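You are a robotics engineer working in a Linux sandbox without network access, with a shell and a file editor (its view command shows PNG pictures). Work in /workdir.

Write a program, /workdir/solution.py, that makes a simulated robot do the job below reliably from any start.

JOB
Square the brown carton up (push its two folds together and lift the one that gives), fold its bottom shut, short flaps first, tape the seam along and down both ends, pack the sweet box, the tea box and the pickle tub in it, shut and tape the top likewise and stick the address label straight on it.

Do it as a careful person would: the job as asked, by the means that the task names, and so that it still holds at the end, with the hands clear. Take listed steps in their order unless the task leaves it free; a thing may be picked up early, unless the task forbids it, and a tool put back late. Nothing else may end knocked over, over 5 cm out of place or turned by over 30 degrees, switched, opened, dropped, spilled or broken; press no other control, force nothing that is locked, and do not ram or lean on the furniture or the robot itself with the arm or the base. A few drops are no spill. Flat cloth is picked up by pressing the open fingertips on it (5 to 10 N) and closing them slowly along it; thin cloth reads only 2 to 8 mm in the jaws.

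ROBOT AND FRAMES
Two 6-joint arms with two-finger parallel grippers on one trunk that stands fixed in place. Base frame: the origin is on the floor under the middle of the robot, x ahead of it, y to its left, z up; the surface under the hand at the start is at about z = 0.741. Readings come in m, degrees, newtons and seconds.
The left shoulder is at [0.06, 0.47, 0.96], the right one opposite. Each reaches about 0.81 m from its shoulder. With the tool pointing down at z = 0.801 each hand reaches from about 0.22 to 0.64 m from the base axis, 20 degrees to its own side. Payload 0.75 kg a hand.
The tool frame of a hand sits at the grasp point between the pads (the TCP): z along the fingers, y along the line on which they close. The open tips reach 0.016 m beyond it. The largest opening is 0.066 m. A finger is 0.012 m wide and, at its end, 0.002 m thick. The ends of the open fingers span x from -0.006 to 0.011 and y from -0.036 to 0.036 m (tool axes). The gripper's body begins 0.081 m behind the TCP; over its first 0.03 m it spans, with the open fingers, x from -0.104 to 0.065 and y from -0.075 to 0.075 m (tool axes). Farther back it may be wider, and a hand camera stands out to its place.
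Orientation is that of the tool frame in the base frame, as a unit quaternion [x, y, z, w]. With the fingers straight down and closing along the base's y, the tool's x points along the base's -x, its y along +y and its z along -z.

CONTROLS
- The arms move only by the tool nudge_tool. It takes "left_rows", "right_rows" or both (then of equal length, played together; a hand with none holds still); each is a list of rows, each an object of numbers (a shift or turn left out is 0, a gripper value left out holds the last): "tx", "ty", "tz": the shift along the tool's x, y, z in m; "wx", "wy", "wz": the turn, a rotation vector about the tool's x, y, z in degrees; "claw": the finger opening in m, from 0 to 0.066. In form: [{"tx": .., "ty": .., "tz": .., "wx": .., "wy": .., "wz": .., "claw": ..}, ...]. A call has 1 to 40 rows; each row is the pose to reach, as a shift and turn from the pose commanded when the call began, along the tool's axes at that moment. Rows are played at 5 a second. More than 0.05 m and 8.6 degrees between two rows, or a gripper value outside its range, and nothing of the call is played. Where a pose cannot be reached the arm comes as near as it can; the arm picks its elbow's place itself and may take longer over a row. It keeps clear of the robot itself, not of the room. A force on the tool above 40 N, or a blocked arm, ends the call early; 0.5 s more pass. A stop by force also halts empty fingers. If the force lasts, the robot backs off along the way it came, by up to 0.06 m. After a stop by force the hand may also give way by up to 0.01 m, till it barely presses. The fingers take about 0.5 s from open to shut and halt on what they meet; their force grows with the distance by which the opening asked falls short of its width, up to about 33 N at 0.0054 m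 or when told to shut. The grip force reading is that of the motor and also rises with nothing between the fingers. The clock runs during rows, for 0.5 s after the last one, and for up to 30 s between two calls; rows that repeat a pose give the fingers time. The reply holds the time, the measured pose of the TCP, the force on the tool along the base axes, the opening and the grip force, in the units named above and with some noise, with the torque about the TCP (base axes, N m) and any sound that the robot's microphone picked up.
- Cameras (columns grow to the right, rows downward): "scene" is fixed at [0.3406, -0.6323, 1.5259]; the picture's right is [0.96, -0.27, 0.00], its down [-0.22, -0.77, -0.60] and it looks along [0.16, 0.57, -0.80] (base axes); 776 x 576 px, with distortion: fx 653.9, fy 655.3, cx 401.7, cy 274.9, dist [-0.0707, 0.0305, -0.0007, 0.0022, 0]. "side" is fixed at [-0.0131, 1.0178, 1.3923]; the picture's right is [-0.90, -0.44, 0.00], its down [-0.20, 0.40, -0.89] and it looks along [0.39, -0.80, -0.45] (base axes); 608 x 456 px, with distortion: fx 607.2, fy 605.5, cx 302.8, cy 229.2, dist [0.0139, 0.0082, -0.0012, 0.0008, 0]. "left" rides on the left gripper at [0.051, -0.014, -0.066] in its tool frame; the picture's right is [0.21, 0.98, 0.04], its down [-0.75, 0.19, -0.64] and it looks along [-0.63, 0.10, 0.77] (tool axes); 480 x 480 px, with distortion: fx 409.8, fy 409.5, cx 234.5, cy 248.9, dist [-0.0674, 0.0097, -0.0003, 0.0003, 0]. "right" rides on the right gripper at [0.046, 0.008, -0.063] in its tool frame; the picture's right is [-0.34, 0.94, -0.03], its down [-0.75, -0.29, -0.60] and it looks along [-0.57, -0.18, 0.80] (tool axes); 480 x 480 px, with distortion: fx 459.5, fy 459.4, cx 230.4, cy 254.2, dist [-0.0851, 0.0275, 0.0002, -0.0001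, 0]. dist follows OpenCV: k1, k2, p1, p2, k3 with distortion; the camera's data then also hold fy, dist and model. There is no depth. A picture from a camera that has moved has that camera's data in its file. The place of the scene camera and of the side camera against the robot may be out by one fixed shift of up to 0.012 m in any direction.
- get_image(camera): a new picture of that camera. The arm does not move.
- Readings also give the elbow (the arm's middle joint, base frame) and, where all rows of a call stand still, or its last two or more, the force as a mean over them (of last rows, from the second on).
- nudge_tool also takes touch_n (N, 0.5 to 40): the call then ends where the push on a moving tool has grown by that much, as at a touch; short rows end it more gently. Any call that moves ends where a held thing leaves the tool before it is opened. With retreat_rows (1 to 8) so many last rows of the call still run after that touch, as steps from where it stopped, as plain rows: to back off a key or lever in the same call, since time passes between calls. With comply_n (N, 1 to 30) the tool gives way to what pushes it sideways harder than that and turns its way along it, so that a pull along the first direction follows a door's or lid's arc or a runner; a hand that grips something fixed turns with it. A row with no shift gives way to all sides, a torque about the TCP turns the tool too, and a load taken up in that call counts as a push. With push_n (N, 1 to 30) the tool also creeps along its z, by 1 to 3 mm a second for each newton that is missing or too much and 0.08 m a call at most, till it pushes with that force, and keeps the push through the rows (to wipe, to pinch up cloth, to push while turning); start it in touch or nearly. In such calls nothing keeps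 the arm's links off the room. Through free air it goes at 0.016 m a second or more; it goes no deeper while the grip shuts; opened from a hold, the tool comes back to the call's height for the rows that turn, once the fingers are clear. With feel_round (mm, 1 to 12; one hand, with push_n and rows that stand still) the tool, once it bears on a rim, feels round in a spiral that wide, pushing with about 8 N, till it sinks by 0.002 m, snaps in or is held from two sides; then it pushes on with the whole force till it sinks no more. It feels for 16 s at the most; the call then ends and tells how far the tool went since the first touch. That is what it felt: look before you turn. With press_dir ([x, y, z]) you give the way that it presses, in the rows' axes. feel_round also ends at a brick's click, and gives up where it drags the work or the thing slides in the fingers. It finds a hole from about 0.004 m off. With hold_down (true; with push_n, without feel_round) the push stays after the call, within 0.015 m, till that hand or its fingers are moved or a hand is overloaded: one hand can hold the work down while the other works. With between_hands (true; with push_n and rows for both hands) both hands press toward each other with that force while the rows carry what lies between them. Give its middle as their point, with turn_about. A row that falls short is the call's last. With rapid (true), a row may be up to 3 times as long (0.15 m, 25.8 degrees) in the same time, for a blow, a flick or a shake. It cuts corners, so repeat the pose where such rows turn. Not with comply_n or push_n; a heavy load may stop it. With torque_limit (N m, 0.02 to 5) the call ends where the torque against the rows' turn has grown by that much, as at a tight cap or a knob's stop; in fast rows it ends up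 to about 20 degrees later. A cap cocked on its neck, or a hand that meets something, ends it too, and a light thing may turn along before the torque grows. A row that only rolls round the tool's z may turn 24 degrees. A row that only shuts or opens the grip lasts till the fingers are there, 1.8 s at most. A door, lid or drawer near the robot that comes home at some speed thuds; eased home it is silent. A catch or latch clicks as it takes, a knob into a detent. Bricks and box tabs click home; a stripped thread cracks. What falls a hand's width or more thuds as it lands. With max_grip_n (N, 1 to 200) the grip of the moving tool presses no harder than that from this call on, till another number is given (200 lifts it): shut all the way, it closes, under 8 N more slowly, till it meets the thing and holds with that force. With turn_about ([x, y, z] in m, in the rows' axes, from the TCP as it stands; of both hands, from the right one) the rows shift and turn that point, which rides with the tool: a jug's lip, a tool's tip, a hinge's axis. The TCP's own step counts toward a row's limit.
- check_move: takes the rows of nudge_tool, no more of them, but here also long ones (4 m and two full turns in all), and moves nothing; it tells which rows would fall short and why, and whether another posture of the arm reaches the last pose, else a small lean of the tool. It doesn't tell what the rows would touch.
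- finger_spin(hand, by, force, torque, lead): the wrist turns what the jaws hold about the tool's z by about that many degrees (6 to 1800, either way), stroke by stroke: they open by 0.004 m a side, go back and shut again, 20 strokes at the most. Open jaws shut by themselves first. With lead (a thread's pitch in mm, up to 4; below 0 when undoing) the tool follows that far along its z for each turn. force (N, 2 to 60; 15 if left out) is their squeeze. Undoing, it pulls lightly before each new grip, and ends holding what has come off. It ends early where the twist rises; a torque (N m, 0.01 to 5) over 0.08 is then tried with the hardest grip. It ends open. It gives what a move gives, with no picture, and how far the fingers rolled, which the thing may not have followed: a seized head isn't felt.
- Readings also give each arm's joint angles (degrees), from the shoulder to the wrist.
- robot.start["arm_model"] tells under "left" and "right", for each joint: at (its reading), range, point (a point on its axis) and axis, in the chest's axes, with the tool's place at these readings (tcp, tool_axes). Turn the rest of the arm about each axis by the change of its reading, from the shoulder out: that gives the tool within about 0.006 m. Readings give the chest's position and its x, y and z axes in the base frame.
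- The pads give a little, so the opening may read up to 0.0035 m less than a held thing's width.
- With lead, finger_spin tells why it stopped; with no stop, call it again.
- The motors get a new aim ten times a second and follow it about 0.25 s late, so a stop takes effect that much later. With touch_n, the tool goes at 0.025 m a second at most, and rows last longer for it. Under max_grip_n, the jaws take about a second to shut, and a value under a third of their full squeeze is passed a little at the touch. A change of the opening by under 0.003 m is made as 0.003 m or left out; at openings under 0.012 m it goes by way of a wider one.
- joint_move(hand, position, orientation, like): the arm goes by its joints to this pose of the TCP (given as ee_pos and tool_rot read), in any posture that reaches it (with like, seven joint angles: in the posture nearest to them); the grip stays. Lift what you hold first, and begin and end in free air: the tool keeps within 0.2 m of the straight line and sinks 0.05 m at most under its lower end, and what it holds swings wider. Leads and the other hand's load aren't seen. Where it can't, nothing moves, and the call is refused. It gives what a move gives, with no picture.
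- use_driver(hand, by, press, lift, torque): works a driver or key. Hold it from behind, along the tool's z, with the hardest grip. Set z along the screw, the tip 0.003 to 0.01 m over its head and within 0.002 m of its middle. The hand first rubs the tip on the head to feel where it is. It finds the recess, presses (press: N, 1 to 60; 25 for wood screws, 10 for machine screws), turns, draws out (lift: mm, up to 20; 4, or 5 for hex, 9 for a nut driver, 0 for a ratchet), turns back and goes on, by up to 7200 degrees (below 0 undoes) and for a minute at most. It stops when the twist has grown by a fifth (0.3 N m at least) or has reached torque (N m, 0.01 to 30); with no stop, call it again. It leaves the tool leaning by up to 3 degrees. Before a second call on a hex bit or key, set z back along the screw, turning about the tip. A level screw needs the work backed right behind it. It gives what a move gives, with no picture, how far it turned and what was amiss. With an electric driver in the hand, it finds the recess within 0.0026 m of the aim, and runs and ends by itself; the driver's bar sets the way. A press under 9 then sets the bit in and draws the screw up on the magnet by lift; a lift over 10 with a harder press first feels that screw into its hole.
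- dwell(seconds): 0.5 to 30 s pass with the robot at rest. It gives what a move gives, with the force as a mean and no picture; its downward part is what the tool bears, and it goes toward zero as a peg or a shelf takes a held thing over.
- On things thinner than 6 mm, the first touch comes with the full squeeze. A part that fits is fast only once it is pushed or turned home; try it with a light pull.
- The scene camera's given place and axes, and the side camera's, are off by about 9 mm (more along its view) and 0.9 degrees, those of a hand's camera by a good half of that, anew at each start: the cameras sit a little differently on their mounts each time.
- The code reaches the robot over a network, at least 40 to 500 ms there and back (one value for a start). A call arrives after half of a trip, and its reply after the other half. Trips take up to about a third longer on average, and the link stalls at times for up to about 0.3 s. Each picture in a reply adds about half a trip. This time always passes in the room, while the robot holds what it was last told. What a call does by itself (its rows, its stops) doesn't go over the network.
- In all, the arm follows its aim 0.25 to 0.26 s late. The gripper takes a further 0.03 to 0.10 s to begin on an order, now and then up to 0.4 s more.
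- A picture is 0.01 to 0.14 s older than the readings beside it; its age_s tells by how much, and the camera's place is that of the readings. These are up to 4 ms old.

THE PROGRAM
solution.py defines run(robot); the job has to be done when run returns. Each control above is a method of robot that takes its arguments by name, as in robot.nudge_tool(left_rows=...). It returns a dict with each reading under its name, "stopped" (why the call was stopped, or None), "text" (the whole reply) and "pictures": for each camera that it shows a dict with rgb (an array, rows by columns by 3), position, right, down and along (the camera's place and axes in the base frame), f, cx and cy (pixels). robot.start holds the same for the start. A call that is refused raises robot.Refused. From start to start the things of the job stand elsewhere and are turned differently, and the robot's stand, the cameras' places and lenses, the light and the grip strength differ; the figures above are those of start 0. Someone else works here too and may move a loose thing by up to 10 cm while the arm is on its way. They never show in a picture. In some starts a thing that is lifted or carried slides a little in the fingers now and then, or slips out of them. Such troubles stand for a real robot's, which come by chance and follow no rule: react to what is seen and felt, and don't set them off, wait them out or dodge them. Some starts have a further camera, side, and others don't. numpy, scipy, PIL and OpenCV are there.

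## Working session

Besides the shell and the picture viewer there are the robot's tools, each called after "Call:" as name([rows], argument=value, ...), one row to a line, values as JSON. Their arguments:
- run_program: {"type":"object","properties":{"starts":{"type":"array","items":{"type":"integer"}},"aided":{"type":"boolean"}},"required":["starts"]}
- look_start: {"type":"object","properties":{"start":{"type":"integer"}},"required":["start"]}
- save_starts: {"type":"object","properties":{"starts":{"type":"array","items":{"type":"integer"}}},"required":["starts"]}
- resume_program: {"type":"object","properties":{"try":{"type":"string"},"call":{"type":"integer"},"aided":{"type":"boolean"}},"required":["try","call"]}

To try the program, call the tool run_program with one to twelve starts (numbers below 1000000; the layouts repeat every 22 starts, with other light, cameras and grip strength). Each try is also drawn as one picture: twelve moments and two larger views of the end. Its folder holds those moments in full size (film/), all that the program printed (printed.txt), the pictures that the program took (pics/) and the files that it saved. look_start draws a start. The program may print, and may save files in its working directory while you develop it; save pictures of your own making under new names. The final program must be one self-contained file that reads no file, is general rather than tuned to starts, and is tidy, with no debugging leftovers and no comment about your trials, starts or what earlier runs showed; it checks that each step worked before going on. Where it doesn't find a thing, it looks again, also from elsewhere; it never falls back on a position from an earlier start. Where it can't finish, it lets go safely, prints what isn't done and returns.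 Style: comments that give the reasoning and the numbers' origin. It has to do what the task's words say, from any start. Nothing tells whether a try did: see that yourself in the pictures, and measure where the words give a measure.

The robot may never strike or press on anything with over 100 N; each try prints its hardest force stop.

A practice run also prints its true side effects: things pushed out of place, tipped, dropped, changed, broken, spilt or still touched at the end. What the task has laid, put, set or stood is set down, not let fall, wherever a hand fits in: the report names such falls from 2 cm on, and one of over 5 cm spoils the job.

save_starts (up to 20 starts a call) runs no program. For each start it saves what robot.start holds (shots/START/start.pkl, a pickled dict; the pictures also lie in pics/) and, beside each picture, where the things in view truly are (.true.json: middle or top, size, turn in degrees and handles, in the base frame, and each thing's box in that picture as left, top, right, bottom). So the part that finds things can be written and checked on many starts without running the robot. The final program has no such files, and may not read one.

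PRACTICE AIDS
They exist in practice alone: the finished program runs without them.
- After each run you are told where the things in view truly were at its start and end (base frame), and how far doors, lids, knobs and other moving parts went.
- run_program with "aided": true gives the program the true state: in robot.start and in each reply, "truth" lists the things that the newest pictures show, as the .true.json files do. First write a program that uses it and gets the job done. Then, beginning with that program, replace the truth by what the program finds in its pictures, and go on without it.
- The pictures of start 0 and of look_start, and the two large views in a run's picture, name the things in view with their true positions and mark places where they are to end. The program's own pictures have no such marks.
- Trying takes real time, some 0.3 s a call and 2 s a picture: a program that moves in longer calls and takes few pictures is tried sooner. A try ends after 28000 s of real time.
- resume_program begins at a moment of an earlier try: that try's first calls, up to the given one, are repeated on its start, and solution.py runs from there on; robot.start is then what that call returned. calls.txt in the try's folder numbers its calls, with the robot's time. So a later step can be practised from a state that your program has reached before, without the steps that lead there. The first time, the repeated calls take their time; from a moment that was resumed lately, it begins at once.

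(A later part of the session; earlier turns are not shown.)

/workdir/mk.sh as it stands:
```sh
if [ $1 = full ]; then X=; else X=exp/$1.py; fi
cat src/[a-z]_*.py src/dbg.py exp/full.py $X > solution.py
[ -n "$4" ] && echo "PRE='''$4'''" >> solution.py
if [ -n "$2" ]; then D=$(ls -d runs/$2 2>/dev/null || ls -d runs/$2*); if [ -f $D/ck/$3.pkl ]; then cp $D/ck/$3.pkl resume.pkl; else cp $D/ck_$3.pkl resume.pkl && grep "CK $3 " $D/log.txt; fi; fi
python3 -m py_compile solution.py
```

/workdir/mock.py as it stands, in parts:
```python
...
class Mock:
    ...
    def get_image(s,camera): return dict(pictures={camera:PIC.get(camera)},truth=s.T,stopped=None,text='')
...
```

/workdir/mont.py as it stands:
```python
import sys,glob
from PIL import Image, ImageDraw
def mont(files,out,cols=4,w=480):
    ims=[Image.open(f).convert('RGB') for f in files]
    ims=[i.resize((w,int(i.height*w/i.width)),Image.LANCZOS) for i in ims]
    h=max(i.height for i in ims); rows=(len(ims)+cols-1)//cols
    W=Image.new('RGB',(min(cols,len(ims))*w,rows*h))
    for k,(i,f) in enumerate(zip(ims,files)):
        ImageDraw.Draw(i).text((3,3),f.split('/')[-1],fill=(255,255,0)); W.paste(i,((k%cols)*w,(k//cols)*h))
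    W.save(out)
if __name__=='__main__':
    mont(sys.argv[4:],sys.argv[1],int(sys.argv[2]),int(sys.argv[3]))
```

```bash
cd /workdir && grep "^--\|^PRINT\|^WHY\|track\|bottom\|TEXT\|gauge" runs/073_start33/log.txt | cut -c1-200 | head -42
```

```text
-- finding the things
gauge [0,4,-1] 0.4
-- planning where to work
bottom [360,-60,-25] bend [400,-60,-65] flat [420,-180,-72] top [380,-140,-32] fill [360,-20,-2]
-- making room
-- opening the carton
track #139 v2 0s share 0.75 moved [0,-6,-1] 1 corner 2 flaps [] | ERR [-1,-1,-1] -0.0 true corner 2 tilt 0 flaps []
track #160 v3 1s share 0.54 moved [-1,6,20] 0 corner 18 flaps [] | ERR [0,-1,-1] 0.3 true corner 18 tilt 0 flaps []
-- squaring it up
track #181 v2 1s share 0.49 moved [1,5,1] 2 corner 73 flaps [] | ERR [0,-1,0] 1.2 true corner 75 tilt 0 flaps []
track #193 v2 0s share 0.62 moved [-2,-3,0] 1 corner 90 flaps [52] | ERR [0,0,0] 0.6 true corner 91 tilt 0 flaps [52]
track #203 v3 0s share 0.54 moved [0,0,0] -0 corner 91 flaps [55] | ERR [0,1,1] 0.5 true corner 91 tilt 0 flaps [52]
-- setting it in place
-- shutting the bottom
track #220 v3 1s share 0.53 moved [2,-3,2] -0 corner 88 flaps [55,-1,-1,1] | ERR [-1,-1,1] -0.3 true corner 87 tilt 0 flaps [52,0,-0,-0]
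track #239 v2 0s share 0.39 moved [-7,-4,0] -2 corner 92 flaps [0,-9] | ERR [-1,0,1] -1.4 true corner 90 tilt 0 flaps [-0,-0]
track #260 v2 0s share 0.50 moved [-4,0,0] 1 corner 89 flaps [3] | ERR [-4,-1,0] -0.4 true corner 90 tilt 0 flaps [-0]
track #271 v2 0s share 0.48 moved [5,2,-2] 1 corner 90 flaps [] | ERR [0,0,-1] 0.3 true corner 89 tilt 0 flaps []
-- taping the bottom
TEXT 291 ['heard: rip']
TEXT 297 ['heard: rip']
PRINT 307 the tape is not cut | end_strip ["raise Failed('the tape is not cut')"]
track #328 v3 0s share 0.39 moved [3,-5,0] 1 corner 90 flaps [] | ERR [1,0,-1] 0.3 true corner 90 tilt 0 flaps []
TEXT 363 ['heard: rip']
TEXT 367 ['heard: snap']
PRINT 377 the tape is not cut | end_strip ["raise Failed('the tape is not cut')"]
track #398 v3 0s share 0.27 | ERR [-7,3,-1] -2.5 true corner 92 tilt 0 flaps []
track #405 v3 2s share 0.30 | ERR [-7,3,-1] -2.5 true corner 92 tilt 0 flaps []
track #412 v3 3s share 0.38 moved [4,-3,0] 3 corner 90 flaps [] | ERR [-3,0,-2] 0.2 true corner 92 tilt 0 flaps []
TEXT 446 ['heard: rip']
TEXT 450 ['heard: snap']
TEXT 453 ['heard: rip']
TEXT 454 ['heard: rip']
TEXT 455 ['heard: snap']
track #476 v3 0s share 0.37 moved [2,0,0] 1 corner 90 flaps [] | ERR [1,0,-1] 0.8 true corner 90 tilt 0 flaps []
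TEXT 501 ['stopped in row 6 (right hand): the held thing left the tool; the commanded pose is now the measured one']
PRINT 501 the tape gun slipped out of the hand; trying again | lay_strip>take_gun ['body.move(right, over, step=.015)']
TEXT 531 ['heard: rip']
TEXT 535 ['heard: snap']
PRINT 545 the tape is not cut | end_strip ["raise Failed('the tape is not cut')"]
track #566 v3 0s share 0.21 | ERR [-15,29,-1] -13.9 true corner 92 tilt 0 flaps []
track #573 v3 1s share 0.34 moved [16,-29,-2] 14 corner 90 flaps [] | ERR [2,0,-3] -0.0 true corner 92 tilt 0 flaps []
```

View /workdir/runs/073_start33/film.png

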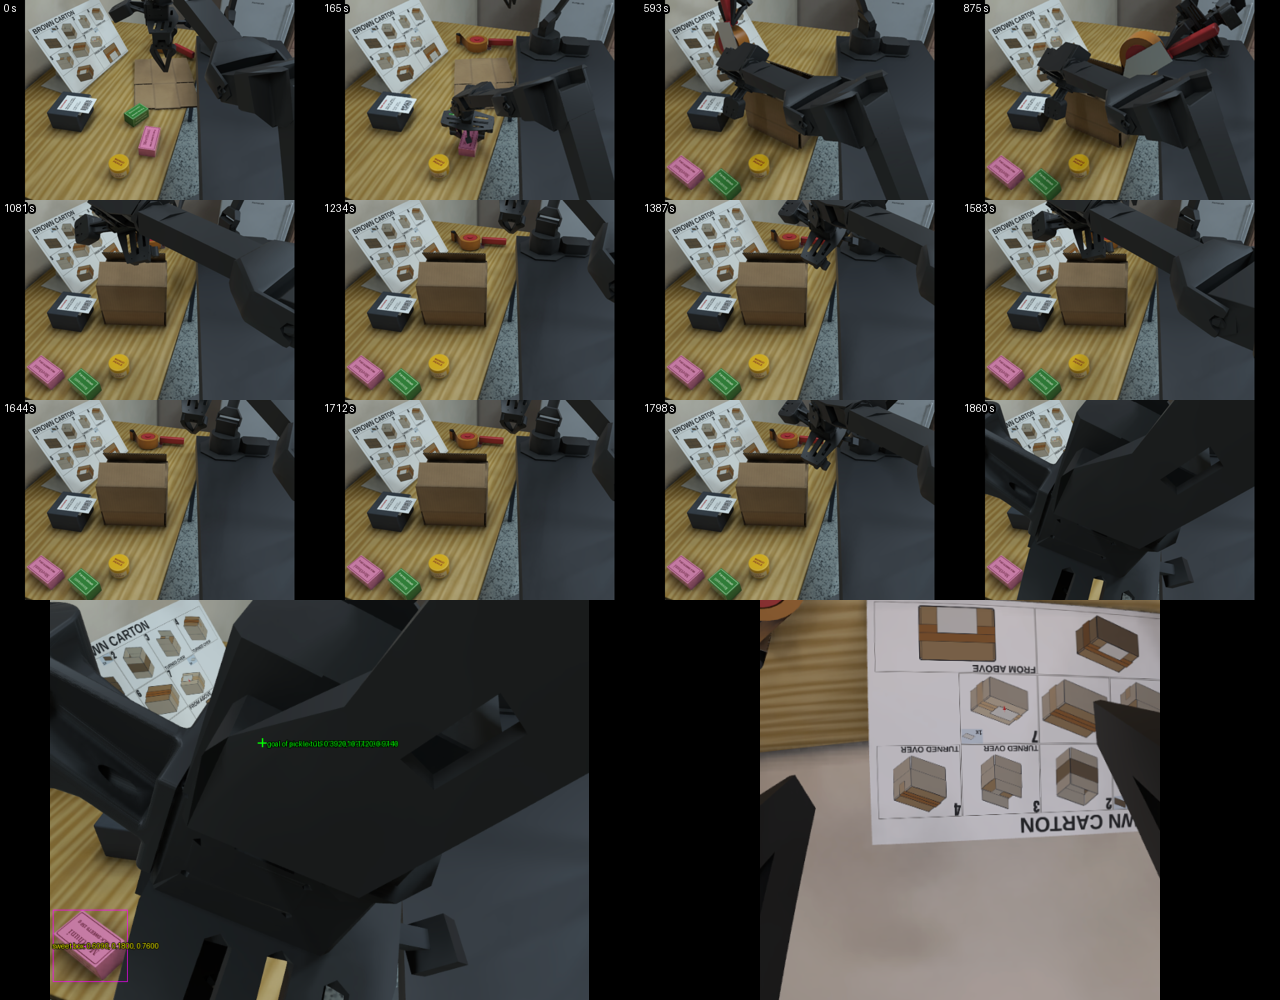

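```bash
cd /workdir && cat an/roller.py | head -40; ./py an/roller.py 073_start33/ 276 310 | cut -c1-200
```

```text
"""roller in lid axes: ./py an/roller.py RUN a b"""
from dev import *
run,a,b=sys.argv[1],int(sys.argv[2]),int(sys.argv[3]); L={e['n']:e for e in runlog(run)}
for n in range(a,b+1):
    if L[n]['kind']=='get_image' or 'right_rows' not in L[n]['kw']: continue
    _,_,job=ck(run,n); lid=job.bench.carton.lid; R=job.right; g=R.pose@GUN_HOLD.inv(); ga=R.aim@GUN_HOLD.inv(); T={t['name']:t for t in L[n]['reply'].get('truth') or []}
    sl=lambda g:round(np.degrees(np.arctan2(*((lid.R.T@g.R[:,0])[[2,0]]*[-1,1]))))
    t=T.get('red tape gun'); c=T.get('brown carton')
    print(n,'roller',I(lid.inv()@g@ROLLER*1e3),sl(g),'aim',I(lid.inv()@ga@ROLLER*1e3),sl(ga),'F',I(lid.R.T@R.force),'true-pred',t and I(lid.R.T@(job.G.inv()@np.array(t['centre'])-g@[0,0,.029])*1e3),c and I(np.array(c['centre'])*1e3),L[n]['reply'].get('heard') or '')
276 roller [355,-509,-121] 0 aim [356,-507,-120] 0 F [-2,1,3] true-pred [25,16,-25] [321,-129,869] 
279 roller [356,-507,-121] 0 aim [356,-507,-120] 0 F [-1,0,-3] true-pred [23,14,-26] [321,-129,869] 
280 roller [382,-492,-147] 0 aim [382,-493,-147] 0 F [-1,1,3] true-pred [-2,-2,0] [321,-129,869] 
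281 roller [382,-493,-146] 0 aim [382,-493,-147] 0 F [-2,1,4] true-pred [-3,-1,0] [321,-129,869] 
282 roller [383,-491,-146] 0 aim [382,-493,-147] 0 F [-3,1,2] true-pred [-2,-3,0] [321,-129,869] 
283 roller [362,-505,-90] 1 aim [362,-504,-86] 0 F [3,-2,-9] true-pred [-2,-1,-2] [321,-129,869] 
286 roller [135,-17,-54] 108 aim [133,-15,-52] 108 F [9,8,-4] true-pred [-1,9,4] [321,-129,869] 
287 roller [133,-16,-54] 108 aim [133,-15,-52] 108 F [5,4,-6] true-pred [-1,9,4] [321,-129,869] 
288 roller [106,-8,-47] 109 aim [76,-1,-43] 111 F [14,6,-4] true-pred [2,9,4] [320,-130,869] 
289 roller [106,-8,-4] 109 aim [75,1,3] 111 F [7,1,-8] true-pred [2,8,4] [320,-130,869] 
290 roller [106,-8,30] 91 aim [110,-8,30] 90 F [6,8,0] true-pred [-2,8,2] [320,-130,869] 
291 roller [26,-7,16] 86 aim [22,-12,-3] 87 F [3,5,5] true-pred [-2,8,2] [320,-130,869] rip
292 roller [32,-7,15] 86 aim [40,-18,-7] 85 F [-1,2,7] true-pred [-2,8,1] [320,-130,869] 
297 roller [-102,-4,8] 45 aim [-110,-9,-8] 46 F [4,-5,1] true-pred [-2,8,4] [320,-132,869] rip
298 roller [-123,-7,0] 40 aim [-119,-9,-6] 40 F [2,-3,-3] true-pred [-2,7,1] [320,-132,869] 
299 roller [-133,-3,4] 15 aim [-132,-3,3] 14 F [6,-5,-3] true-pred [-3,8,1] [320,-132,869] 
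300 roller [-111,-2,-15] 14 aim [-91,-4,-17] 13 F [-6,-1,-2] true-pred [-2,8,-2] [320,-132,869] 
301 roller [-110,0,-40] 19 aim [-90,-4,-39] 18 F [-10,6,-6] true-pred [-2,8,-2] [320,-132,869] 
302 roller [-105,-2,-41] 45 aim [-84,-3,-36] 44 F [-9,7,-7] true-pred [-4,8,-2] [320,-132,869] 
303 roller [-107,-2,-41] 53 aim [-82,-3,-36] 51 F [-10,7,-4] true-pred [-4,8,-1] [320,-132,869] 
304 roller [-109,-2,-38] 59 aim [-80,-3,-34] 57 F [-10,6,-5] true-pred [-4,8,-1] [320,-132,869] 
305 roller [-103,-5,-31] 53 aim [-82,-2,-26] 51 F [-1,-6,-6] true-pred [-4,8,-1] [326,-135,869] 
306 roller [-105,-3,-31] 62 aim [-79,-2,-25] 61 F [-9,8,-5] true-pred [-4,8,-1] [326,-135,869] 
307 roller [-107,-3,-28] 69 aim [-78,-3,-21] 67 F [-8,8,-6] true-pred [-4,8,-1] [326,-135,869] 
308 roller [-133,-6,-16] 69 aim [-132,-3,-18] 69 F [4,-6,-6] true-pred [-4,8,-1] [326,-135,869] 
309 roller [-132,-7,23] 68 aim [-132,-3,22] 69 F [2,-4,-7] true-pred [-4,8,-1] [326,-135,869] 
```

```bash
cd /workdir && ./py an/roof.py '073_*' 2>&1 | cut -c1-200 | head -30
```

```text
73 25 279 b [110,1,26] s90 t-2 y-2 rip | [26,0,15] s86 t0 y-2 rip,rip | [27,-3,16] s87 t-0 y1 
73 25 519 t [108,1,29] s90 t-2 y3  | [28,-1,15] s85 t-0 y3 rip,rip | [28,-4,16] s87 t-0 y3 
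73 26 285 b [108,-1,27] s90 t-2 y-1 rip | [27,0,15] s85 t-1 y-0 rip,rip,rip | [27,-1,16] s86 t-1 y0 
73 26 518 t [104,-3,28] s90 t-2 y2  | [21,-1,16] s86 t-1 y-1 rip,rip | [23,-5,15] s87 t0 y-0 
73 27 244 b [110,-8,29] s90 t-1 y1  | [28,-4,15] s85 t-0 y0 rip,rip | [31,-5,15] s86 t0 y-1 
73 27 482 t [109,-1,30] s90 t-3 y2  | [29,-3,15] s85 t-1 y2 rip,rip | [29,-4,16] s86 t-1 y0 
73 33 291 b [109,18,30] s90 t-7 y-1  | [29,15,16] s85 t-5 y2 rip | [30,17,16] s86 t-6 y-1 
73 33 365 b [114,-5,27] s89 t-4 y-3  | [31,-5,14] s85 t-3 y1  | [32,-2,14] s85 t-4 y-1 
73 33 448 b [107,0,27] s89 t-3 y3  | [24,8,16] s85 t-3 y-1  | [22,5,16] s86 t-3 y2 
73 33 533 b [113,-5,26] s89 t-3 y5  | [31,6,16] s85 t-4 y-1  | [31,5,15] s85 t-4 y-2 
73 33 636 b [113,6,18] s89 t-5 y-1 rip | [37,10,14] s83 t-5 y2  | [37,12,15] s84 t-6 y-1 
73 35 263 b [108,-7,22] s90 t-2 y4  | [28,0,16] s85 t-2 y1 rip,rip | [28,-1,15] s86 t-2 y2 
73 35 510 t [114,1,21] s89 t-3 y-1  | [33,4,15] s85 t-2 y0 rip,rip,rip | [33,-1,15] s86 t-1 y2 
73 37 291 b [112,-2,24] s90 t-3 y1 rip | [29,4,16] s86 t-3 y1 rip,rip | [32,4,16] s86 t-3 y1 
73 37 526 t [106,0,23] s90 t-3 y0 rip,rip | [25,2,16] s86 t-2 y-2 rip,rip | [25,1,15] s86 t-2 y0 
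73 42 263 b [115,-7,24] s89 t-1 y1  | [29,-4,15] s86 t-0 y0 rip,rip | [33,-5,15] s86 t-0 y-0 
73 42 502 t [115,-7,25] s89 t-1 y2 rip | [31,-5,15] s86 t-0 y1 rip,rip | [29,-5,16] s86 t-0 y0 
```

```bash
cd /workdir && cat an/roof.py; cat src/dbg.py | sed -n 1,129p | cut -c1-220; ls exp | tr '\n' ' '
```

```text
"""each strip's first roof pass: ./py an/roof.py RUNGLOB"""
from an.truegun import *
for d in sorted(glob.glob('/workdir/runs/'+sys.argv[1])):
    run=d.split('/')[-1]+'/'; L={e['n']:e for e in runlog(run)}
    marks=[int(l.split('#')[1].split()[0]) for l in open(d+'/log.txt') if re.match(r'== CK s(7|8|15|16) ',l)]+[max(L)]
    for a,b in zip(marks[::2],marks[1::2]):
        for n in range(a+1,b):
            e=L[n]
            if 'right_rows' not in e['kw'] or not 12<len(e['kw']['right_rows'])<30: continue
            job=ck(run,n)[2]; lid=job.bench.carton.lid; R=job.right; g=R.pose@GUN_HOLD.inv(); at=lid.inv()@g@ROLLER
            if not(R.holding and .01<at[0]<.06 and at[2]<.04 and abs(at[1])<.03): continue
            out=[]
            for m in (n-1,n,n+1):
                T={t['name']:t for t in L[m]['reply'].get('truth') or []}; t=T.get('red tape gun'); end='top' if job.bench.carton.upper==TOP else 'bottom'
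                g=ck(run,m)[2].right.pose@GUN_HOLD.inv()
                out.append(state(run,m,L)+' '+str(L[m]['reply'].get('heard') or '').replace(' ',''))
            print(run[1:3],run[9:-1],n,end[0],' | '.join(out))
            if '-t' in sys.argv: print(t); sys.exit()


# ---- development only
import pickle, os, time, copy
LOG=open('log.txt','w')
def say(*a): LOG.write(' '.join(map(str,a))+'\n'); LOG.flush()
def I(v): return str(np.round(v).astype(int).tolist()).replace(' ','')
CAL0={'left':[-0.09,0.02,0.19,0.56,0.13,-2.86,-8.57,0.21,6.25,-0.09,0.04,0.03,2.84,0.75,2.34,-0.08,0.21,0.06],
'right':[0.28,-0.13,0.06,-2.52,-0.42,4.32,5.52,-3.94,-2.94,0.1,-0.03,0.05,-1.08,3.73,2.43,0.1,0.57,0.19]}
def cal0(h):
    z=np.array(CAL0[h]); return np.r_[np.radians(z[:6]),z[12:15]/1e3-[0,0,.001],np.radians(z[15:18]),z[6:9]/1e3,np.radians(z[9:12])]
class Spy:
    def __init__(s,robot,n=0,truth=None):
        s.r=robot; s.start=robot.start; s.Refused=robot.Refused; s.n=n; s.log=[]; s.T=dict(truth or {}); s.now={}; s.body=None; s.eat(robot.start,'start',{})
    def eat(s,r,kind,kw):
        s.now={t['name']:t for t in r.get('truth') or []}; s.T.update(s.now)
        if kind=='get_image':
            os.makedirs('p',exist_ok=True)
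            for c,p in r['pictures'].items():
                if 'mock' not in os.getcwd(): cv2.imwrite(f'p/{s.n:03d}_{c}.png',p['rgb'][...,::-1])
        elif kind!='start':
            extra=[l for l in r['text'].split('\n') if not l.startswith(('time:','left_','right_','chest')) and not any(k in l for k in('allow a turn','stops so far'))]
            if extra: say('TEXT',s.n,extra)
        s.log.append(dict(n=s.n,kind=kind,kw=kw,reply=r,errors=[a.errors.copy() for a in s.body.arms] if s.body else None))
    def __getattr__(s,name):
        if name.startswith('__'): raise AttributeError(name)
        def call(**kw):
            try: r=getattr(s.r,name)(**kw)
            except s.Refused as e:
                say('REFUSED',name,str(e)[:200]); raise
            s.n+=1; s.eat(r,name,kw); return r
        return call
    def carton(s,tag=''):
        c=s.T['brown carton']; g=lambda n:(lambda v:'?' if v is None else round(v))(s.now.get('brown carton '+n,{}).get('now'))
        say(f"{tag} #{s.n} C{I(np.array(c['centre'])*1e3)} yaw {c.get('yaw')} tilt {c.get('tilt')} wall {s.wall()} botLRFB {[g(n+' bottom flap') for n in('left','right','front','back')]} top {[g(n+' top flap') for n in('
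    def wall(s):
        for n,f in(('left',1),('right',1),('back',-1)):
            if f'brown carton {n} wall' in s.now: return round(90+f*(s.now[f'brown carton {n} wall']['now']-90),1)
def show(tag,*arms):
    for a in arms: say(f"{tag} #{SPY.n} {a.hand[0]} e={I((a.pose.p-a.aim.p)*1e3)} er={I(np.degrees(to_vec(a.pose.R@a.aim.R.T)))} F={I(a.force)} w={a.width}")
def checkpoint(job,name):
    b=getattr(job,'body',job); r=b.robot; b.robot=None
    pickle.dump((SPY.n,SPY.T,job),open(f'ck_{name}.pkl','wb')); b.robot=r; say(f'== CK {name} #{SPY.n} t={b.reply["time"]}')
def begin(robot,make):
    global SPY
    import sys,types
    m=sys.modules.get(Pose.__module__) or sys.modules.setdefault(Pose.__module__,types.ModuleType(Pose.__module__))
    for k,v in list(globals().items()):
        if isinstance(v,type) and v.__module__==Pose.__module__: setattr(m,k,v)
    if robot.start.get('time')==0:
        SPY=Spy(robot); job=make(SPY)
    else:
        n,T,job=unp('/workdir/resume.pkl'); SPY=Spy(robot,n,T); getattr(job,'body',job).robot=SPY
    SPY.body=getattr(job,'body',job)
    return job
def tbox(t,grow=0):
    h=np.array(t['size'])/2+grow; return [Box(placed(t['centre'],t['yaw']),*zip(-h,h))]
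def world0(b):
    for a in b.arms: a.errors=cal0(a.hand); a.take_stock()
    b.things={n:tbox(SPY.T[n]) for n in('sweet box','tea box','pickle tub')}
    b.things['table']=[Box(Pose(),(.15,1.2),(-1,1),(.6,.741))]
    b.things['feeder']=[Box(placed((.62,.147,.741),-93),(-.06,.06),(-.075,.07),(0,.076))]
    b.things['leaflet']=[Box(placed((.83,-.214,.741),-93),(-.21,.21),(-.1,.1),(0,.265))]
    b.things['gun']=[x.moved(placed((.468,-.494,.770),21)) for x in GUN_BOXES]
GUN_BOXES=[Box(Pose(),(-.153,-.02),(-.027,-.007),(-.017,.017)),*[Box(placed((.036,.01,0),y),(-.053,.053),(-.021,.021),(-.029,.026)) for y in(0,45,90,135)],Box(Pose(),(.09,.153),(-.062,.02),(-.029,.029))]
def run(robot):
    global JOB
    t0=time.time(); JOB=job=begin(robot,MAKE)
    try: main(job)
    except Exception:
        import traceback,sys; e=sys.exc_info(); tb=traceback.extract_tb(e[2]); say('EXC',SPY.n,repr(e[1]),'>'.join(x.name for x in tb[2:]),'|',[x.line[:150] for x in tb if x.name in Job.__dict__][-1:],'' if isinstance(e[
    finally:
        pickle.dump(SPY.log,open('log.pkl','wb')); say('real',round(time.time()-t0))
MAKE=Body
def true_carton(b,look=True):
    if look: b.robot.get_image(camera='scene')
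    T={n[13:]:t for n,t in SPY.now.items() if n.startswith('brown carton')}; N=('front','right','back','left')
    c=Carton(Pose(),SPY.wall()); A=[];B=[]
    for k,n in enumerate(N):
        t=T.get(n+' wall' if k else '')
        if t: A.append(c.wall(k).p); B.append(t['centre'])
        for e,en in((-1,'bottom'),(1,'top')):
            t=T.get(f'{n} {en} flap'); c.flaps[k,e]=SPY.T.get(f'brown carton {n} {en} flap',{'now':0})['now']
            if t: A.append(c.flap_box(k,e).pose.p); B.append(t['centre'])
    A,B=np.array(A),np.array(B); R=Rotation.align_vectors(B-B.mean(0),A-A.mean(0))[0].as_matrix()
    c.pose=Pose(B.mean(0)-R@A.mean(0),R); err=abs(c.pose@A-B).max()
    if err>.002: say('model err',err)
    b.things['carton']=c.boxes(); b.c=c
    return c
class Unp(pickle.Unpickler):
    def find_class(s,m,n): return globals()[n] if m in('<run_path>','__main__','builtins') and n in globals() else super().find_class(m,n)
def unp(f): return Unp(open(f,'rb')).load()
_begin=Body.begin
def begin_why(self,m,*a,**k):
    try: return _begin(self,m,*a,**k)
    except NoRoom as e:
        import sys
        if not QUIET and sys._getframe(1).f_code.co_name!='look': say('WHY',e); why(self,m,k.get('alone'))
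        raise
QUIET=False
def why(b,m,alone=False,ignored=()):
    out=[]; arm=getattr(b,m.hand); load=skin_of(m.load); far=Solids([Box(Pose(),(9,10),(9,10),(9,10))])
    S={n:Solids(v) for n,v in {**b.things,'trunk':TRUNK,**({} if alone else {'other':b.other(arm).boxes()})}.items() if n not in (*m.ignores,*ignored)}
    for j,o in enumerate(m.options):
        poses=between(o[1],.04,12.)
        for f in(0,1):
            path=arm.follow(poses,f)
            if path is None:
                n=next(n for n in range(len(poses)) if arm.follow(poses[max(n-1,0):n+1],f) is None); q=arm.solve(poses[n],f)
                out.append((-1+n/len(poses)*.5,f'opt{j} f{f} reach {n}/{len(poses)} p={I(poses[n].p*1e3)} q={None if q is None else I(np.degrees(q))}'))
            else:
                g,n,name=min((arm.clearance(q,m.opening,s,far if name in m.touches else s,load),n,name) for n,q in enumerate(path) for name,s in S.items())
                out.append((g,f'opt{j} f{f} gap {g:.3f} to {name} at {n}/{len(poses)} p={I(poses[n].p*1e3)}'))
    for _,t in sorted(out)[::-1][:1]: say('WHY',arm.hand,t)
Body.begin=begin_why
def row(tag,*arms):
    c=SPY.T['brown carton']; g=lambda n:(lambda v:'?' if v is None else round(v))(SPY.now.get('brown carton '+n,{}).get('now'))
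    say(f"{tag} #{SPY.n} "+' '.join(f"{a.hand[0]} e{I((a.pose.p-a.aim.p)*1e3)} F{I(a.force)}" for a in arms)+f" C{I(np.array(c['centre'])*1e3)} y{c.get('yaw'):.0f} t{c.get('tilt')} w{SPY.wall()} {[g(n+f' {ROWEND} flap') 
ROWEND='bottom'
_note=Body.note
JOB=None
def note_ck(self,reply):
    ok=_note(self,reply)
    if JOB is not None and 'mock' not in os.getcwd():
        os.makedirs('ck',exist_ok=True); r=self.robot; self.robot=None; pickle.dump((SPY.n,SPY.T,JOB),open(f'ck/{SPY.n}.pkl','wb')); self.robot=r
    return ok
Body.note=note_ck
Arm.grasp=0.; Job.gun_shift=Pose()
Job.gun_way=None; Thing.middle=np.array([-.02,0,.04])
base.py e1.py e10.py e11.py e12.py e13.py e14.py e15.py e16.py e17.py e18.py e19.py e2.py e20.py e21.py e22.py e23.py e24.py e25.py e26.py e27.py e28.py e29.py e3.py e30.py e31.py e32.py e33.py e4.py e40.py e5.py e6.py e7.py e8.py e9.py full.py g1.py g2.py g3.py t.py 
```

```bash
cd /workdir && grep -n "GUN_HOLD\|ROLLER\|^WALL\|^ROOF\|^TAIL\|^HANDLE" src/[cf]_*.py; sed -n '/^class Gun/,/^class \|^def /p' src/c_things.py; sed -n '/^GUN_HOLD/,/^def steadying/p' src/f_moves.py
```

```text
src/f_moves.py:260:ROLLER, ROLLER_RADIUS = np.array([.140, -.049, .029]), .012
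src/f_moves.py:261:GUN_HOLD = Pose((-.036, -.017, .020), pointing(EX, 42))
src/f_moves.py:262:HANDLE = .022                       # its width in the jaws
src/f_moves.py:263:WALL, ROOF = END + ROLLER_RADIUS, BOARD / 2 + ROLLER_RADIUS     # the roller's middle when it runs on an end wall, and on the lid
src/f_moves.py:264:TAIL = .048                         # the leaflet shows the tape about 5 cm down the ends
src/f_moves.py:268:    hold = pose @ GUN_HOLD
src/f_moves.py:287:    return Pose(lid @ [x, np.interp(x, [-.07, .03, END, WALL], [-.002, -.009, -.009, -.015]), z] - R @ ROLLER, R) @ GUN_HOLD
src/f_moves.py:296:    return Move('right', .022, options, CARD, load=gun.boxes(GUN_HOLD.inv()))
class Gun(Thing):
    """The tape gun, lying on its side; x runs from the handle to the nose. Its red parts are the hub and the handle."""

    roughness = .0036

    def corners(self, size):
        return np.concatenate([disc(np.array([.037, .0095, .056]), .037), block((-.153, -.03), (-.026, -.008), (.016, .043))])

    def top(self):
        return block(np.linspace(-.11, -.035, 12), (-.021, -.017, -.013), (.043,))

    def boxes(self, pose=None):
        pose = pose or self.pose
        return [Box(pose, (-.153, -.02), (-.027, -.007), (.012, .046)), Box(pose, (.09, .153), (-.062, .02), (0, .058)),
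                *drum(pose @ Pose((.037, .0095, 0)), .055, (0, .055))]


def leaflet_sheet(x):
GUN_HOLD = Pose((-.036, -.017, .020), pointing(EX, 42))
HANDLE = .022                       # its width in the jaws
WALL, ROOF = END + ROLLER_RADIUS, BOARD / 2 + ROLLER_RADIUS     # the roller's middle when it runs on an end wall, and on the lid
TAIL = .048                         # the leaflet shows the tape about 5 cm down the ends


def taking_gun(pose):
    hold = pose @ GUN_HOLD
    return Move('right', .04, [(0, [lifted(hold.back(.07), .05), hold.back(.04), hold, lifted(hold.back(.03), .04)])], ['tape gun'], ['table'], least=.002)


def shifting_gun(pose, goal):
    """The hand takes the handle from above and slides the gun over the table."""
    options = []
    for dip, roll, x, askew in itertools.product((80, 70, 95, 110, 50), (180, 0), (-.085, -.06), (0, 20, -20)):
        way = [pose.toward(goal, t) @ Pose((x, -.017, .031), pointing(heading(askew * (t == 0)), dip, roll)) for t in (0, .5, 1)]
        if dip > 60 or not roll:
            options.append((abs(dip - 80) * 2e-4 + x * .1 + abs(askew) * 5e-4, [lifted(way[0], .06), *way, lifted(way[-1], .05)]))
    return Move('right', .048, options, ['tape gun'], ['table'])


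def rolling(lid, x, z, slope):
    """The hand's pose with the roller at (x, z) over the seam. At slope 0 the gun points along the seam, at 90 down."""
    R = axes_zx(-lid.R[:, 1], lid.R @ [cosd(slope), 0, -sind(slope)])
    # The tape sticks only within 15 mm of the seam. Till it has run on the lid for a while, the gun hangs so in the jaws
    # that the roller is 9 mm too far left; and under the push on the far wall, the soft wrist swings it 6 mm farther.
    return Pose(lid @ [x, np.interp(x, [-.07, .03, END, WALL], [-.002, -.009, -.009, -.015]), z] - R @ ROLLER, R) @ GUN_HOLD


def taping(lid, gun):
    """`far` and `near` are the gun's slopes low on the end walls. On the near one, the blade cuts from about 30 degrees on."""
    options = [((108 - far) * 4e-4 + near * 1.5e-3, [rolling(lid, *at) for at in (
        (WALL + .02, -TAIL - .006, far), (WALL, -TAIL, far), (WALL, 0, far), (WALL, ROOF + .012, 90), (END, ROOF, 85), (.04, ROOF, 85),
        (-.078, ROOF, 60), (-END, ROOF, 38), (-WALL, 0, near - 5), (-WALL, -.038, near), (-WALL, -.038, 55), (-WALL - .03, -.035, 55))], far, near)
        for far in (108, 100, 94) for near in (19, 22, 25)]
    return Move('right', .022, options, CARD, load=gun.boxes(GUN_HOLD.inv()))


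def steadying(lid):
```

```bash
cd /workdir && cat an/truegun.py; cat > exp/pics.py <<'EOF'

def main(job):
    for c in ('left','right','scene'): job.body.robot.get_image(camera=c)
EOF
sh mk.sh pics 073_start33 290; grep -n "" runs/073_start33/calls.txt | sed -n 286,296p | cut -c1-120
```

```text
from dev import *
H=None
def true_gun(t,pred):
    """true gun pose (true frame) from centre, handle, tilt; pred = prior"""
    h=np.array([-.0925,-.017,0.])
    def f(w):
        R=from_vec(w)@pred.R
        return np.r_[(R@h-(np.array(t['handles'][0])-t['centre']))*1e3/.5,(np.degrees(np.arccos(R[2,2]))-t.get('tilt',0))/.4,w/np.radians(8)]
    r=least_squares(f,np.zeros(3)); R=from_vec(r.x)@pred.R
    return Pose(np.array(t['centre'])-R@[0,0,.029],R)
def true_lid(T,near):
    c=T['brown carton']; yaw=wrap(c['yaw']+60,180)-60
    return min((placed(np.array(c['centre'])+s*.077*heading(yaw+90)+UP*CREASE[0],yaw) for s in(1,-1)),key=lambda l:norm(l.p-near))
def state(run,n,L):
    job=ck(run,n)[2]; T={t['name']:t for t in L[n]['reply'].get('truth') or []}
    if 'red tape gun' not in T or 'brown carton' not in T: return '?'
    lid=true_lid(T,job.G@job.bench.carton.lid.p); g=lid.inv()@true_gun(T['red tape gun'],job.G@job.right.pose@GUN_HOLD.inv())
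    return f"{I(g@ROLLER*1e3)} s{np.degrees(np.arctan2(-g.R[2,0],g.R[0,0])):.0f} t{np.degrees(np.arcsin(g.R[2,2])):.0f} y{np.degrees(np.arcsin(g.R[0,2])):.0f}"
286:286 462.7 s nudge_tool
287:287 463.6 s nudge_tool
288:288 466.6 s nudge_tool
289:289 468.6 s nudge_tool
290:290 471.9 s nudge_tool
291:291 476.5 s nudge_tool
292:292 477.8 s nudge_tool
293:293 480.4 s nudge_tool
294:294 481.8 s joint_move
295:295 483.2 s joint_move
296:296 485.8 s nudge_tool
```

Call:
resume_program(try="073_start33", call=290, aided=true)

```text
start 33: the program ran to its end; ended at 472 s after 3 calls; force stops 0; side effects: parcel gun is still touched; parcel back bottom is still touched; picture: runs/074_start33/film.png
truly, at the start (base frame, m): brown carton middle [0.301, -0.249, 0.745], turned -80.0 degrees; sweet box middle [0.328, 0.031, 0.76], turned -95.0 degrees; brown carton inside top [0.258, -0.256, 0.821], turned -80.0 degrees; tea box middle [0.39, -0.083, 0.762], turned -127.0 degrees; pickle tub middle [0.402, 0.139, 0.764], turned 158.0 degrees; address label middle [0.588, -0.056, 0.818], turned -94.0 degrees; brown carton right top flap middle [0.416, -0.412, 0.747], turned to -0.0 degrees (shut 90.0, open 0.0); brown carton back top flap middle [0.414, -0.381, 0.754], turned to 0.0 degrees (shut 90.0, open 0.0); brown carton back wall middle [0.327, -0.396, 0.754], turned to 178.0 degrees (shut 90.0, open 0.0); red tape gun middle [0.311, -0.605, 0.772], turned -43.0 degrees; brown carton back bottom flap middle [0.239, -0.411, 0.754], turned to 0.0 degrees (shut 90.0, open 0.0); leaflet middle [0.679, -0.404, 0.876], turned -109.0 degrees; brown carton front top flap middle [0.389, -0.234, 0.745], turned to 0.0 degrees (shut 90.0, open 0.0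); brown carton left top flap middle [0.38, -0.205, 0.751], turned to 0.0 degrees (shut 90.0, open 0.0); brown carton left wall middle [0.296, -0.219, 0.751], turned to 2.0 degrees (shut 90.0, open 0.0); brown carton front bottom flap middle [0.214, -0.263, 0.745], turned to 0.0 degrees (shut 90.0, open 0.0)
truly, at the end (base frame, m): brown carton middle [0.309, -0.216, 0.865], turned -8.0 degrees; sweet box middle [0.61, 0.18, 0.76], turned -27.0 degrees; brown carton inside top [0.319, -0.141, 0.912], turned -8.0 degrees; tea box middle [0.482, 0.207, 0.762], turned -32.0 degrees; pickle tub middle [0.402, 0.139, 0.764], turned 158.0 degrees; address label middle [0.588, -0.056, 0.818], turned -94.0 degrees; red tape gun middle [0.495, -0.131, 1.09], turned 50.0 degrees; brown carton back bottom flap middle [0.327, -0.076, 0.956], turned to 15.2 degrees (shut 90.0, open 0.0); brown carton back wall middle [0.33, -0.064, 0.869], turned to 89.9 degrees (shut 90.0, open 0.0); brown carton left bottom flap middle [0.25, -0.132, 0.92], turned to 80.0 degrees (shut 90.0, open 0.0); brown carton left wall middle [0.213, -0.125, 0.866], turned to 90.1 degrees (shut 90.0, open 0.0); brown carton back top flap middle [0.332, -0.055, 0.781], turned to -11.1 degrees (shut 90.0, open 0.0); brown carton right bottom flap middle [0.387, -0.151, 0.922], turned to 78.8 degrees (shut 90.0, open 0.0); brown carton left top flap middle [0.214, -0.123, 0.781], turned to -1.3 degrees (shut 90.0, open 0.0); brown carton right wall middle [0.425, -0.155, 0.868], turned to 90.1 degrees (shut 90.0, open 0.0); brown carton front bottom flap middle [0.308, -0.218, 0.954], turned to 1.2 degrees (shut 90.0, open 0.0)
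truly, parts that move: brown carton right top flap turns from 90 (shut) to 0 (open) degrees: -0 at the start, -0 to 2.4 on the way, 1.5 at the end; brown carton back top flap turns from 90 (shut) to 0 (open) degrees: 0 at the start, -11.1 to 1.3 on the way, -11.1 at the end; brown carton back wall turns from 90 (shut) to 0 (open) degrees: 178 at the start, 45 to 178 on the way, 89.9 at the end; brown carton back bottom flap turns from 90 (shut) to 0 (open) degrees: 0 at the start, -11.5 to 26.9 on the way, 15.2 at the end; brown carton front top flap turns from 90 (shut) to 0 (open) degrees: 0 at the start, 0 to 21.3 on the way, 21.3 at the end; brown carton left top flap turns from 90 (shut) to 0 (open) degrees: 0 at the start, -1.4 to 0 on the way, -1.3 at the end; brown carton left wall turns from 90 (shut) to 0 (open) degrees: 2 at the start, 2 to 135 on the way, 90.1 at the end; brown carton front bottom flap turns from 90 (shut) to 0 (open) degrees: 0 at the start, -1.7 to 13.3 on the way, 1.2 at the end
```

```bash
cd /workdir && ls runs/074_start33/p; python3 mont.py v/a.png 3 1500 runs/074_start33/p/*.png
```

```text
291_left.png
292_right.png
293_scene.png
```

View /workdir/v/a.png

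```text
read_image /workdir/v/a.png failed: ret.returncode=1, ret.stderr=b'convert: the picture is 4500x1500 pixels; each side may be at most 4096\n'
```

```bash
cd /workdir && python3 mont.py v/a.png 3 480 runs/074_start33/p/*.png
```

```text
(no output)
```

View /workdir/v/a.png

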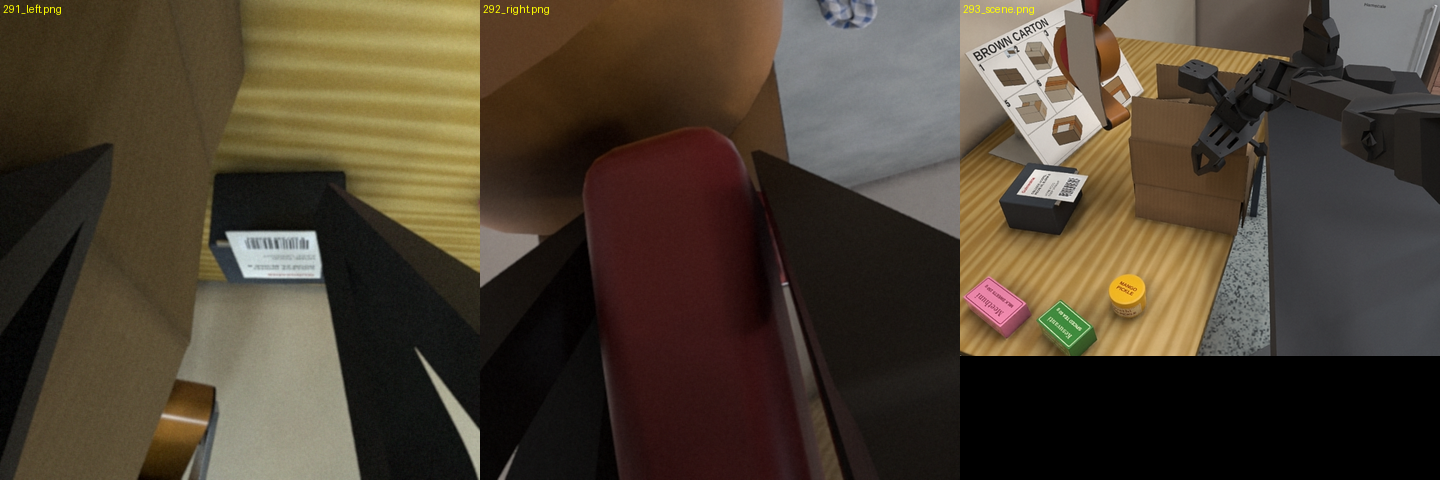

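```bash
cd /workdir && cat an/stations.py; ./py an/stations.py '07[23]_*' 2>&1 | cut -c1-200 | head -50
```

```text
"""true roller y at the stations of all strips"""
from an.truegun import *
S={}
for d in sorted(glob.glob('/workdir/runs/'+sys.argv[1])):
    run=d.split('/')[-1]+'/'; L={e['n']:e for e in runlog(run)}
    marks=[int(l.split('#')[1].split()[0]) for l in open(d+'/log.txt') if re.match(r'== CK s(7|8|15|16) ',l)]+[max(L)]
    for a,b in zip(marks[::2],marks[1::2]):
        for n in range(a+1,b):
            if 'right_rows' not in L[n]['kw']: continue
            job=ck(run,n)[2]; R=job.right; T={t['name']:t for t in L[n]['reply'].get('truth') or []}
            if not R.holding or 'red tape gun' not in T or 'brown carton' not in T: continue
            lid=true_lid(T,job.G@job.bench.carton.lid.p); pred=job.G@R.pose@GUN_HOLD.inv(); tg=true_gun(T['red tape gun'],pred); g=lid.inv()@tg; x,y,z=g@ROLLER*1e3
            if abs(y)>50 or z>45: continue
            k=('0 free' if x>127 and z<-30 else '1 far low' if x>100 and z<-30 else '2 far top' if x>100 and z<12 else '3 over' if x>90 else '4 third' if x>0 else '5 end' if x>-112 and z>5 else '6 beyond' if z>-6 else '7 near top' if z>-28 and x>-130 else '8 near low' if x>-130 else '9 off')
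            S.setdefault(k,[]).append([x,y,z,np.degrees(np.arcsin(g.R[2,2])),(job.bench.carton.lid.inv()@R.pose@GUN_HOLD.inv()@ROLLER)[1]*1e3,(lid.inv()@job.G@job.bench.carton.lid@[x/1e3,0,0])[1]*1e3,np.degrees(to_vec(pred.R.T@tg.R))[1]])
print('mean/sd: x y z tilt y_read lid_err_y hang')
for k in sorted(S): a=np.array(S[k]); print(k,len(a),a.mean(0).round(1),a.std(0).round(1),'y',a[:,1].min().round(),a[:,1].max().round())
mean/sd: x y z tilt y_read lid_err_y hang
0 free 82 [132.7  -1.5 -55.5  -2.  -10.8   0.9   2.4] [2.9 7.4 3.2 1.1 4.9 2.  1.2] y -20.0 12.0
1 far low 41 [122.5   6.3 -57.4  -2.4  -2.5   0.9   2.1] [2.5 8.4 3.  1.1 5.3 2.  1.3] y -11.0 20.0
2 far top 45 [125.5   6.8 -10.9  -3.1  -2.3   1.    2.1] [13.5 10.7  6.4  1.  10.1  1.8  1.1] y -47.0 20.0
3 over 37 [110.2   5.1  25.7  -3.   -3.5   1.1   2.2] [2.9 7.3 3.2 1.1 4.8 1.9 1.1] y -8.0 18.0
4 third 75 [28.8  6.3 15.6 -1.8  0.8  1.2  1.1] [4.4 7.3 1.4 1.5 4.8 1.9 1.4] y -5.0 18.0
5 end 59 [-93.9   0.7  15.6   0.1  -2.6   1.8   0.2] [7.6 6.2 0.8 1.1 2.3 3.4 1.6] y -11.0 20.0
6 beyond 51 [-134.2    5.3    1.5   -0.3   -1.7    3.7    1. ] [13.2  9.5  6.3  1.2  2.9  7.6  1.6] y -10.0 45.0
7 near top 17 [-121.5    1.6  -22.9    0.3   -1.7    2.7    0.1] [3.3 5.3 5.9 0.6 3.  3.8 1.3] y -9.0 14.0
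8 near low 102 [-122.3    3.6  -52.4   -0.3   -0.9    2.     0.6] [ 3.   6.5 10.6  1.1  2.6  3.   1.8] y -12.0 23.0
9 off 59 [-168.9    5.1  -36.5   -0.2   -1.9    7.5   -0.5] [19.7  9.5  9.9  2.   2.8 11.3  3.1] y -8.0 43.0
```

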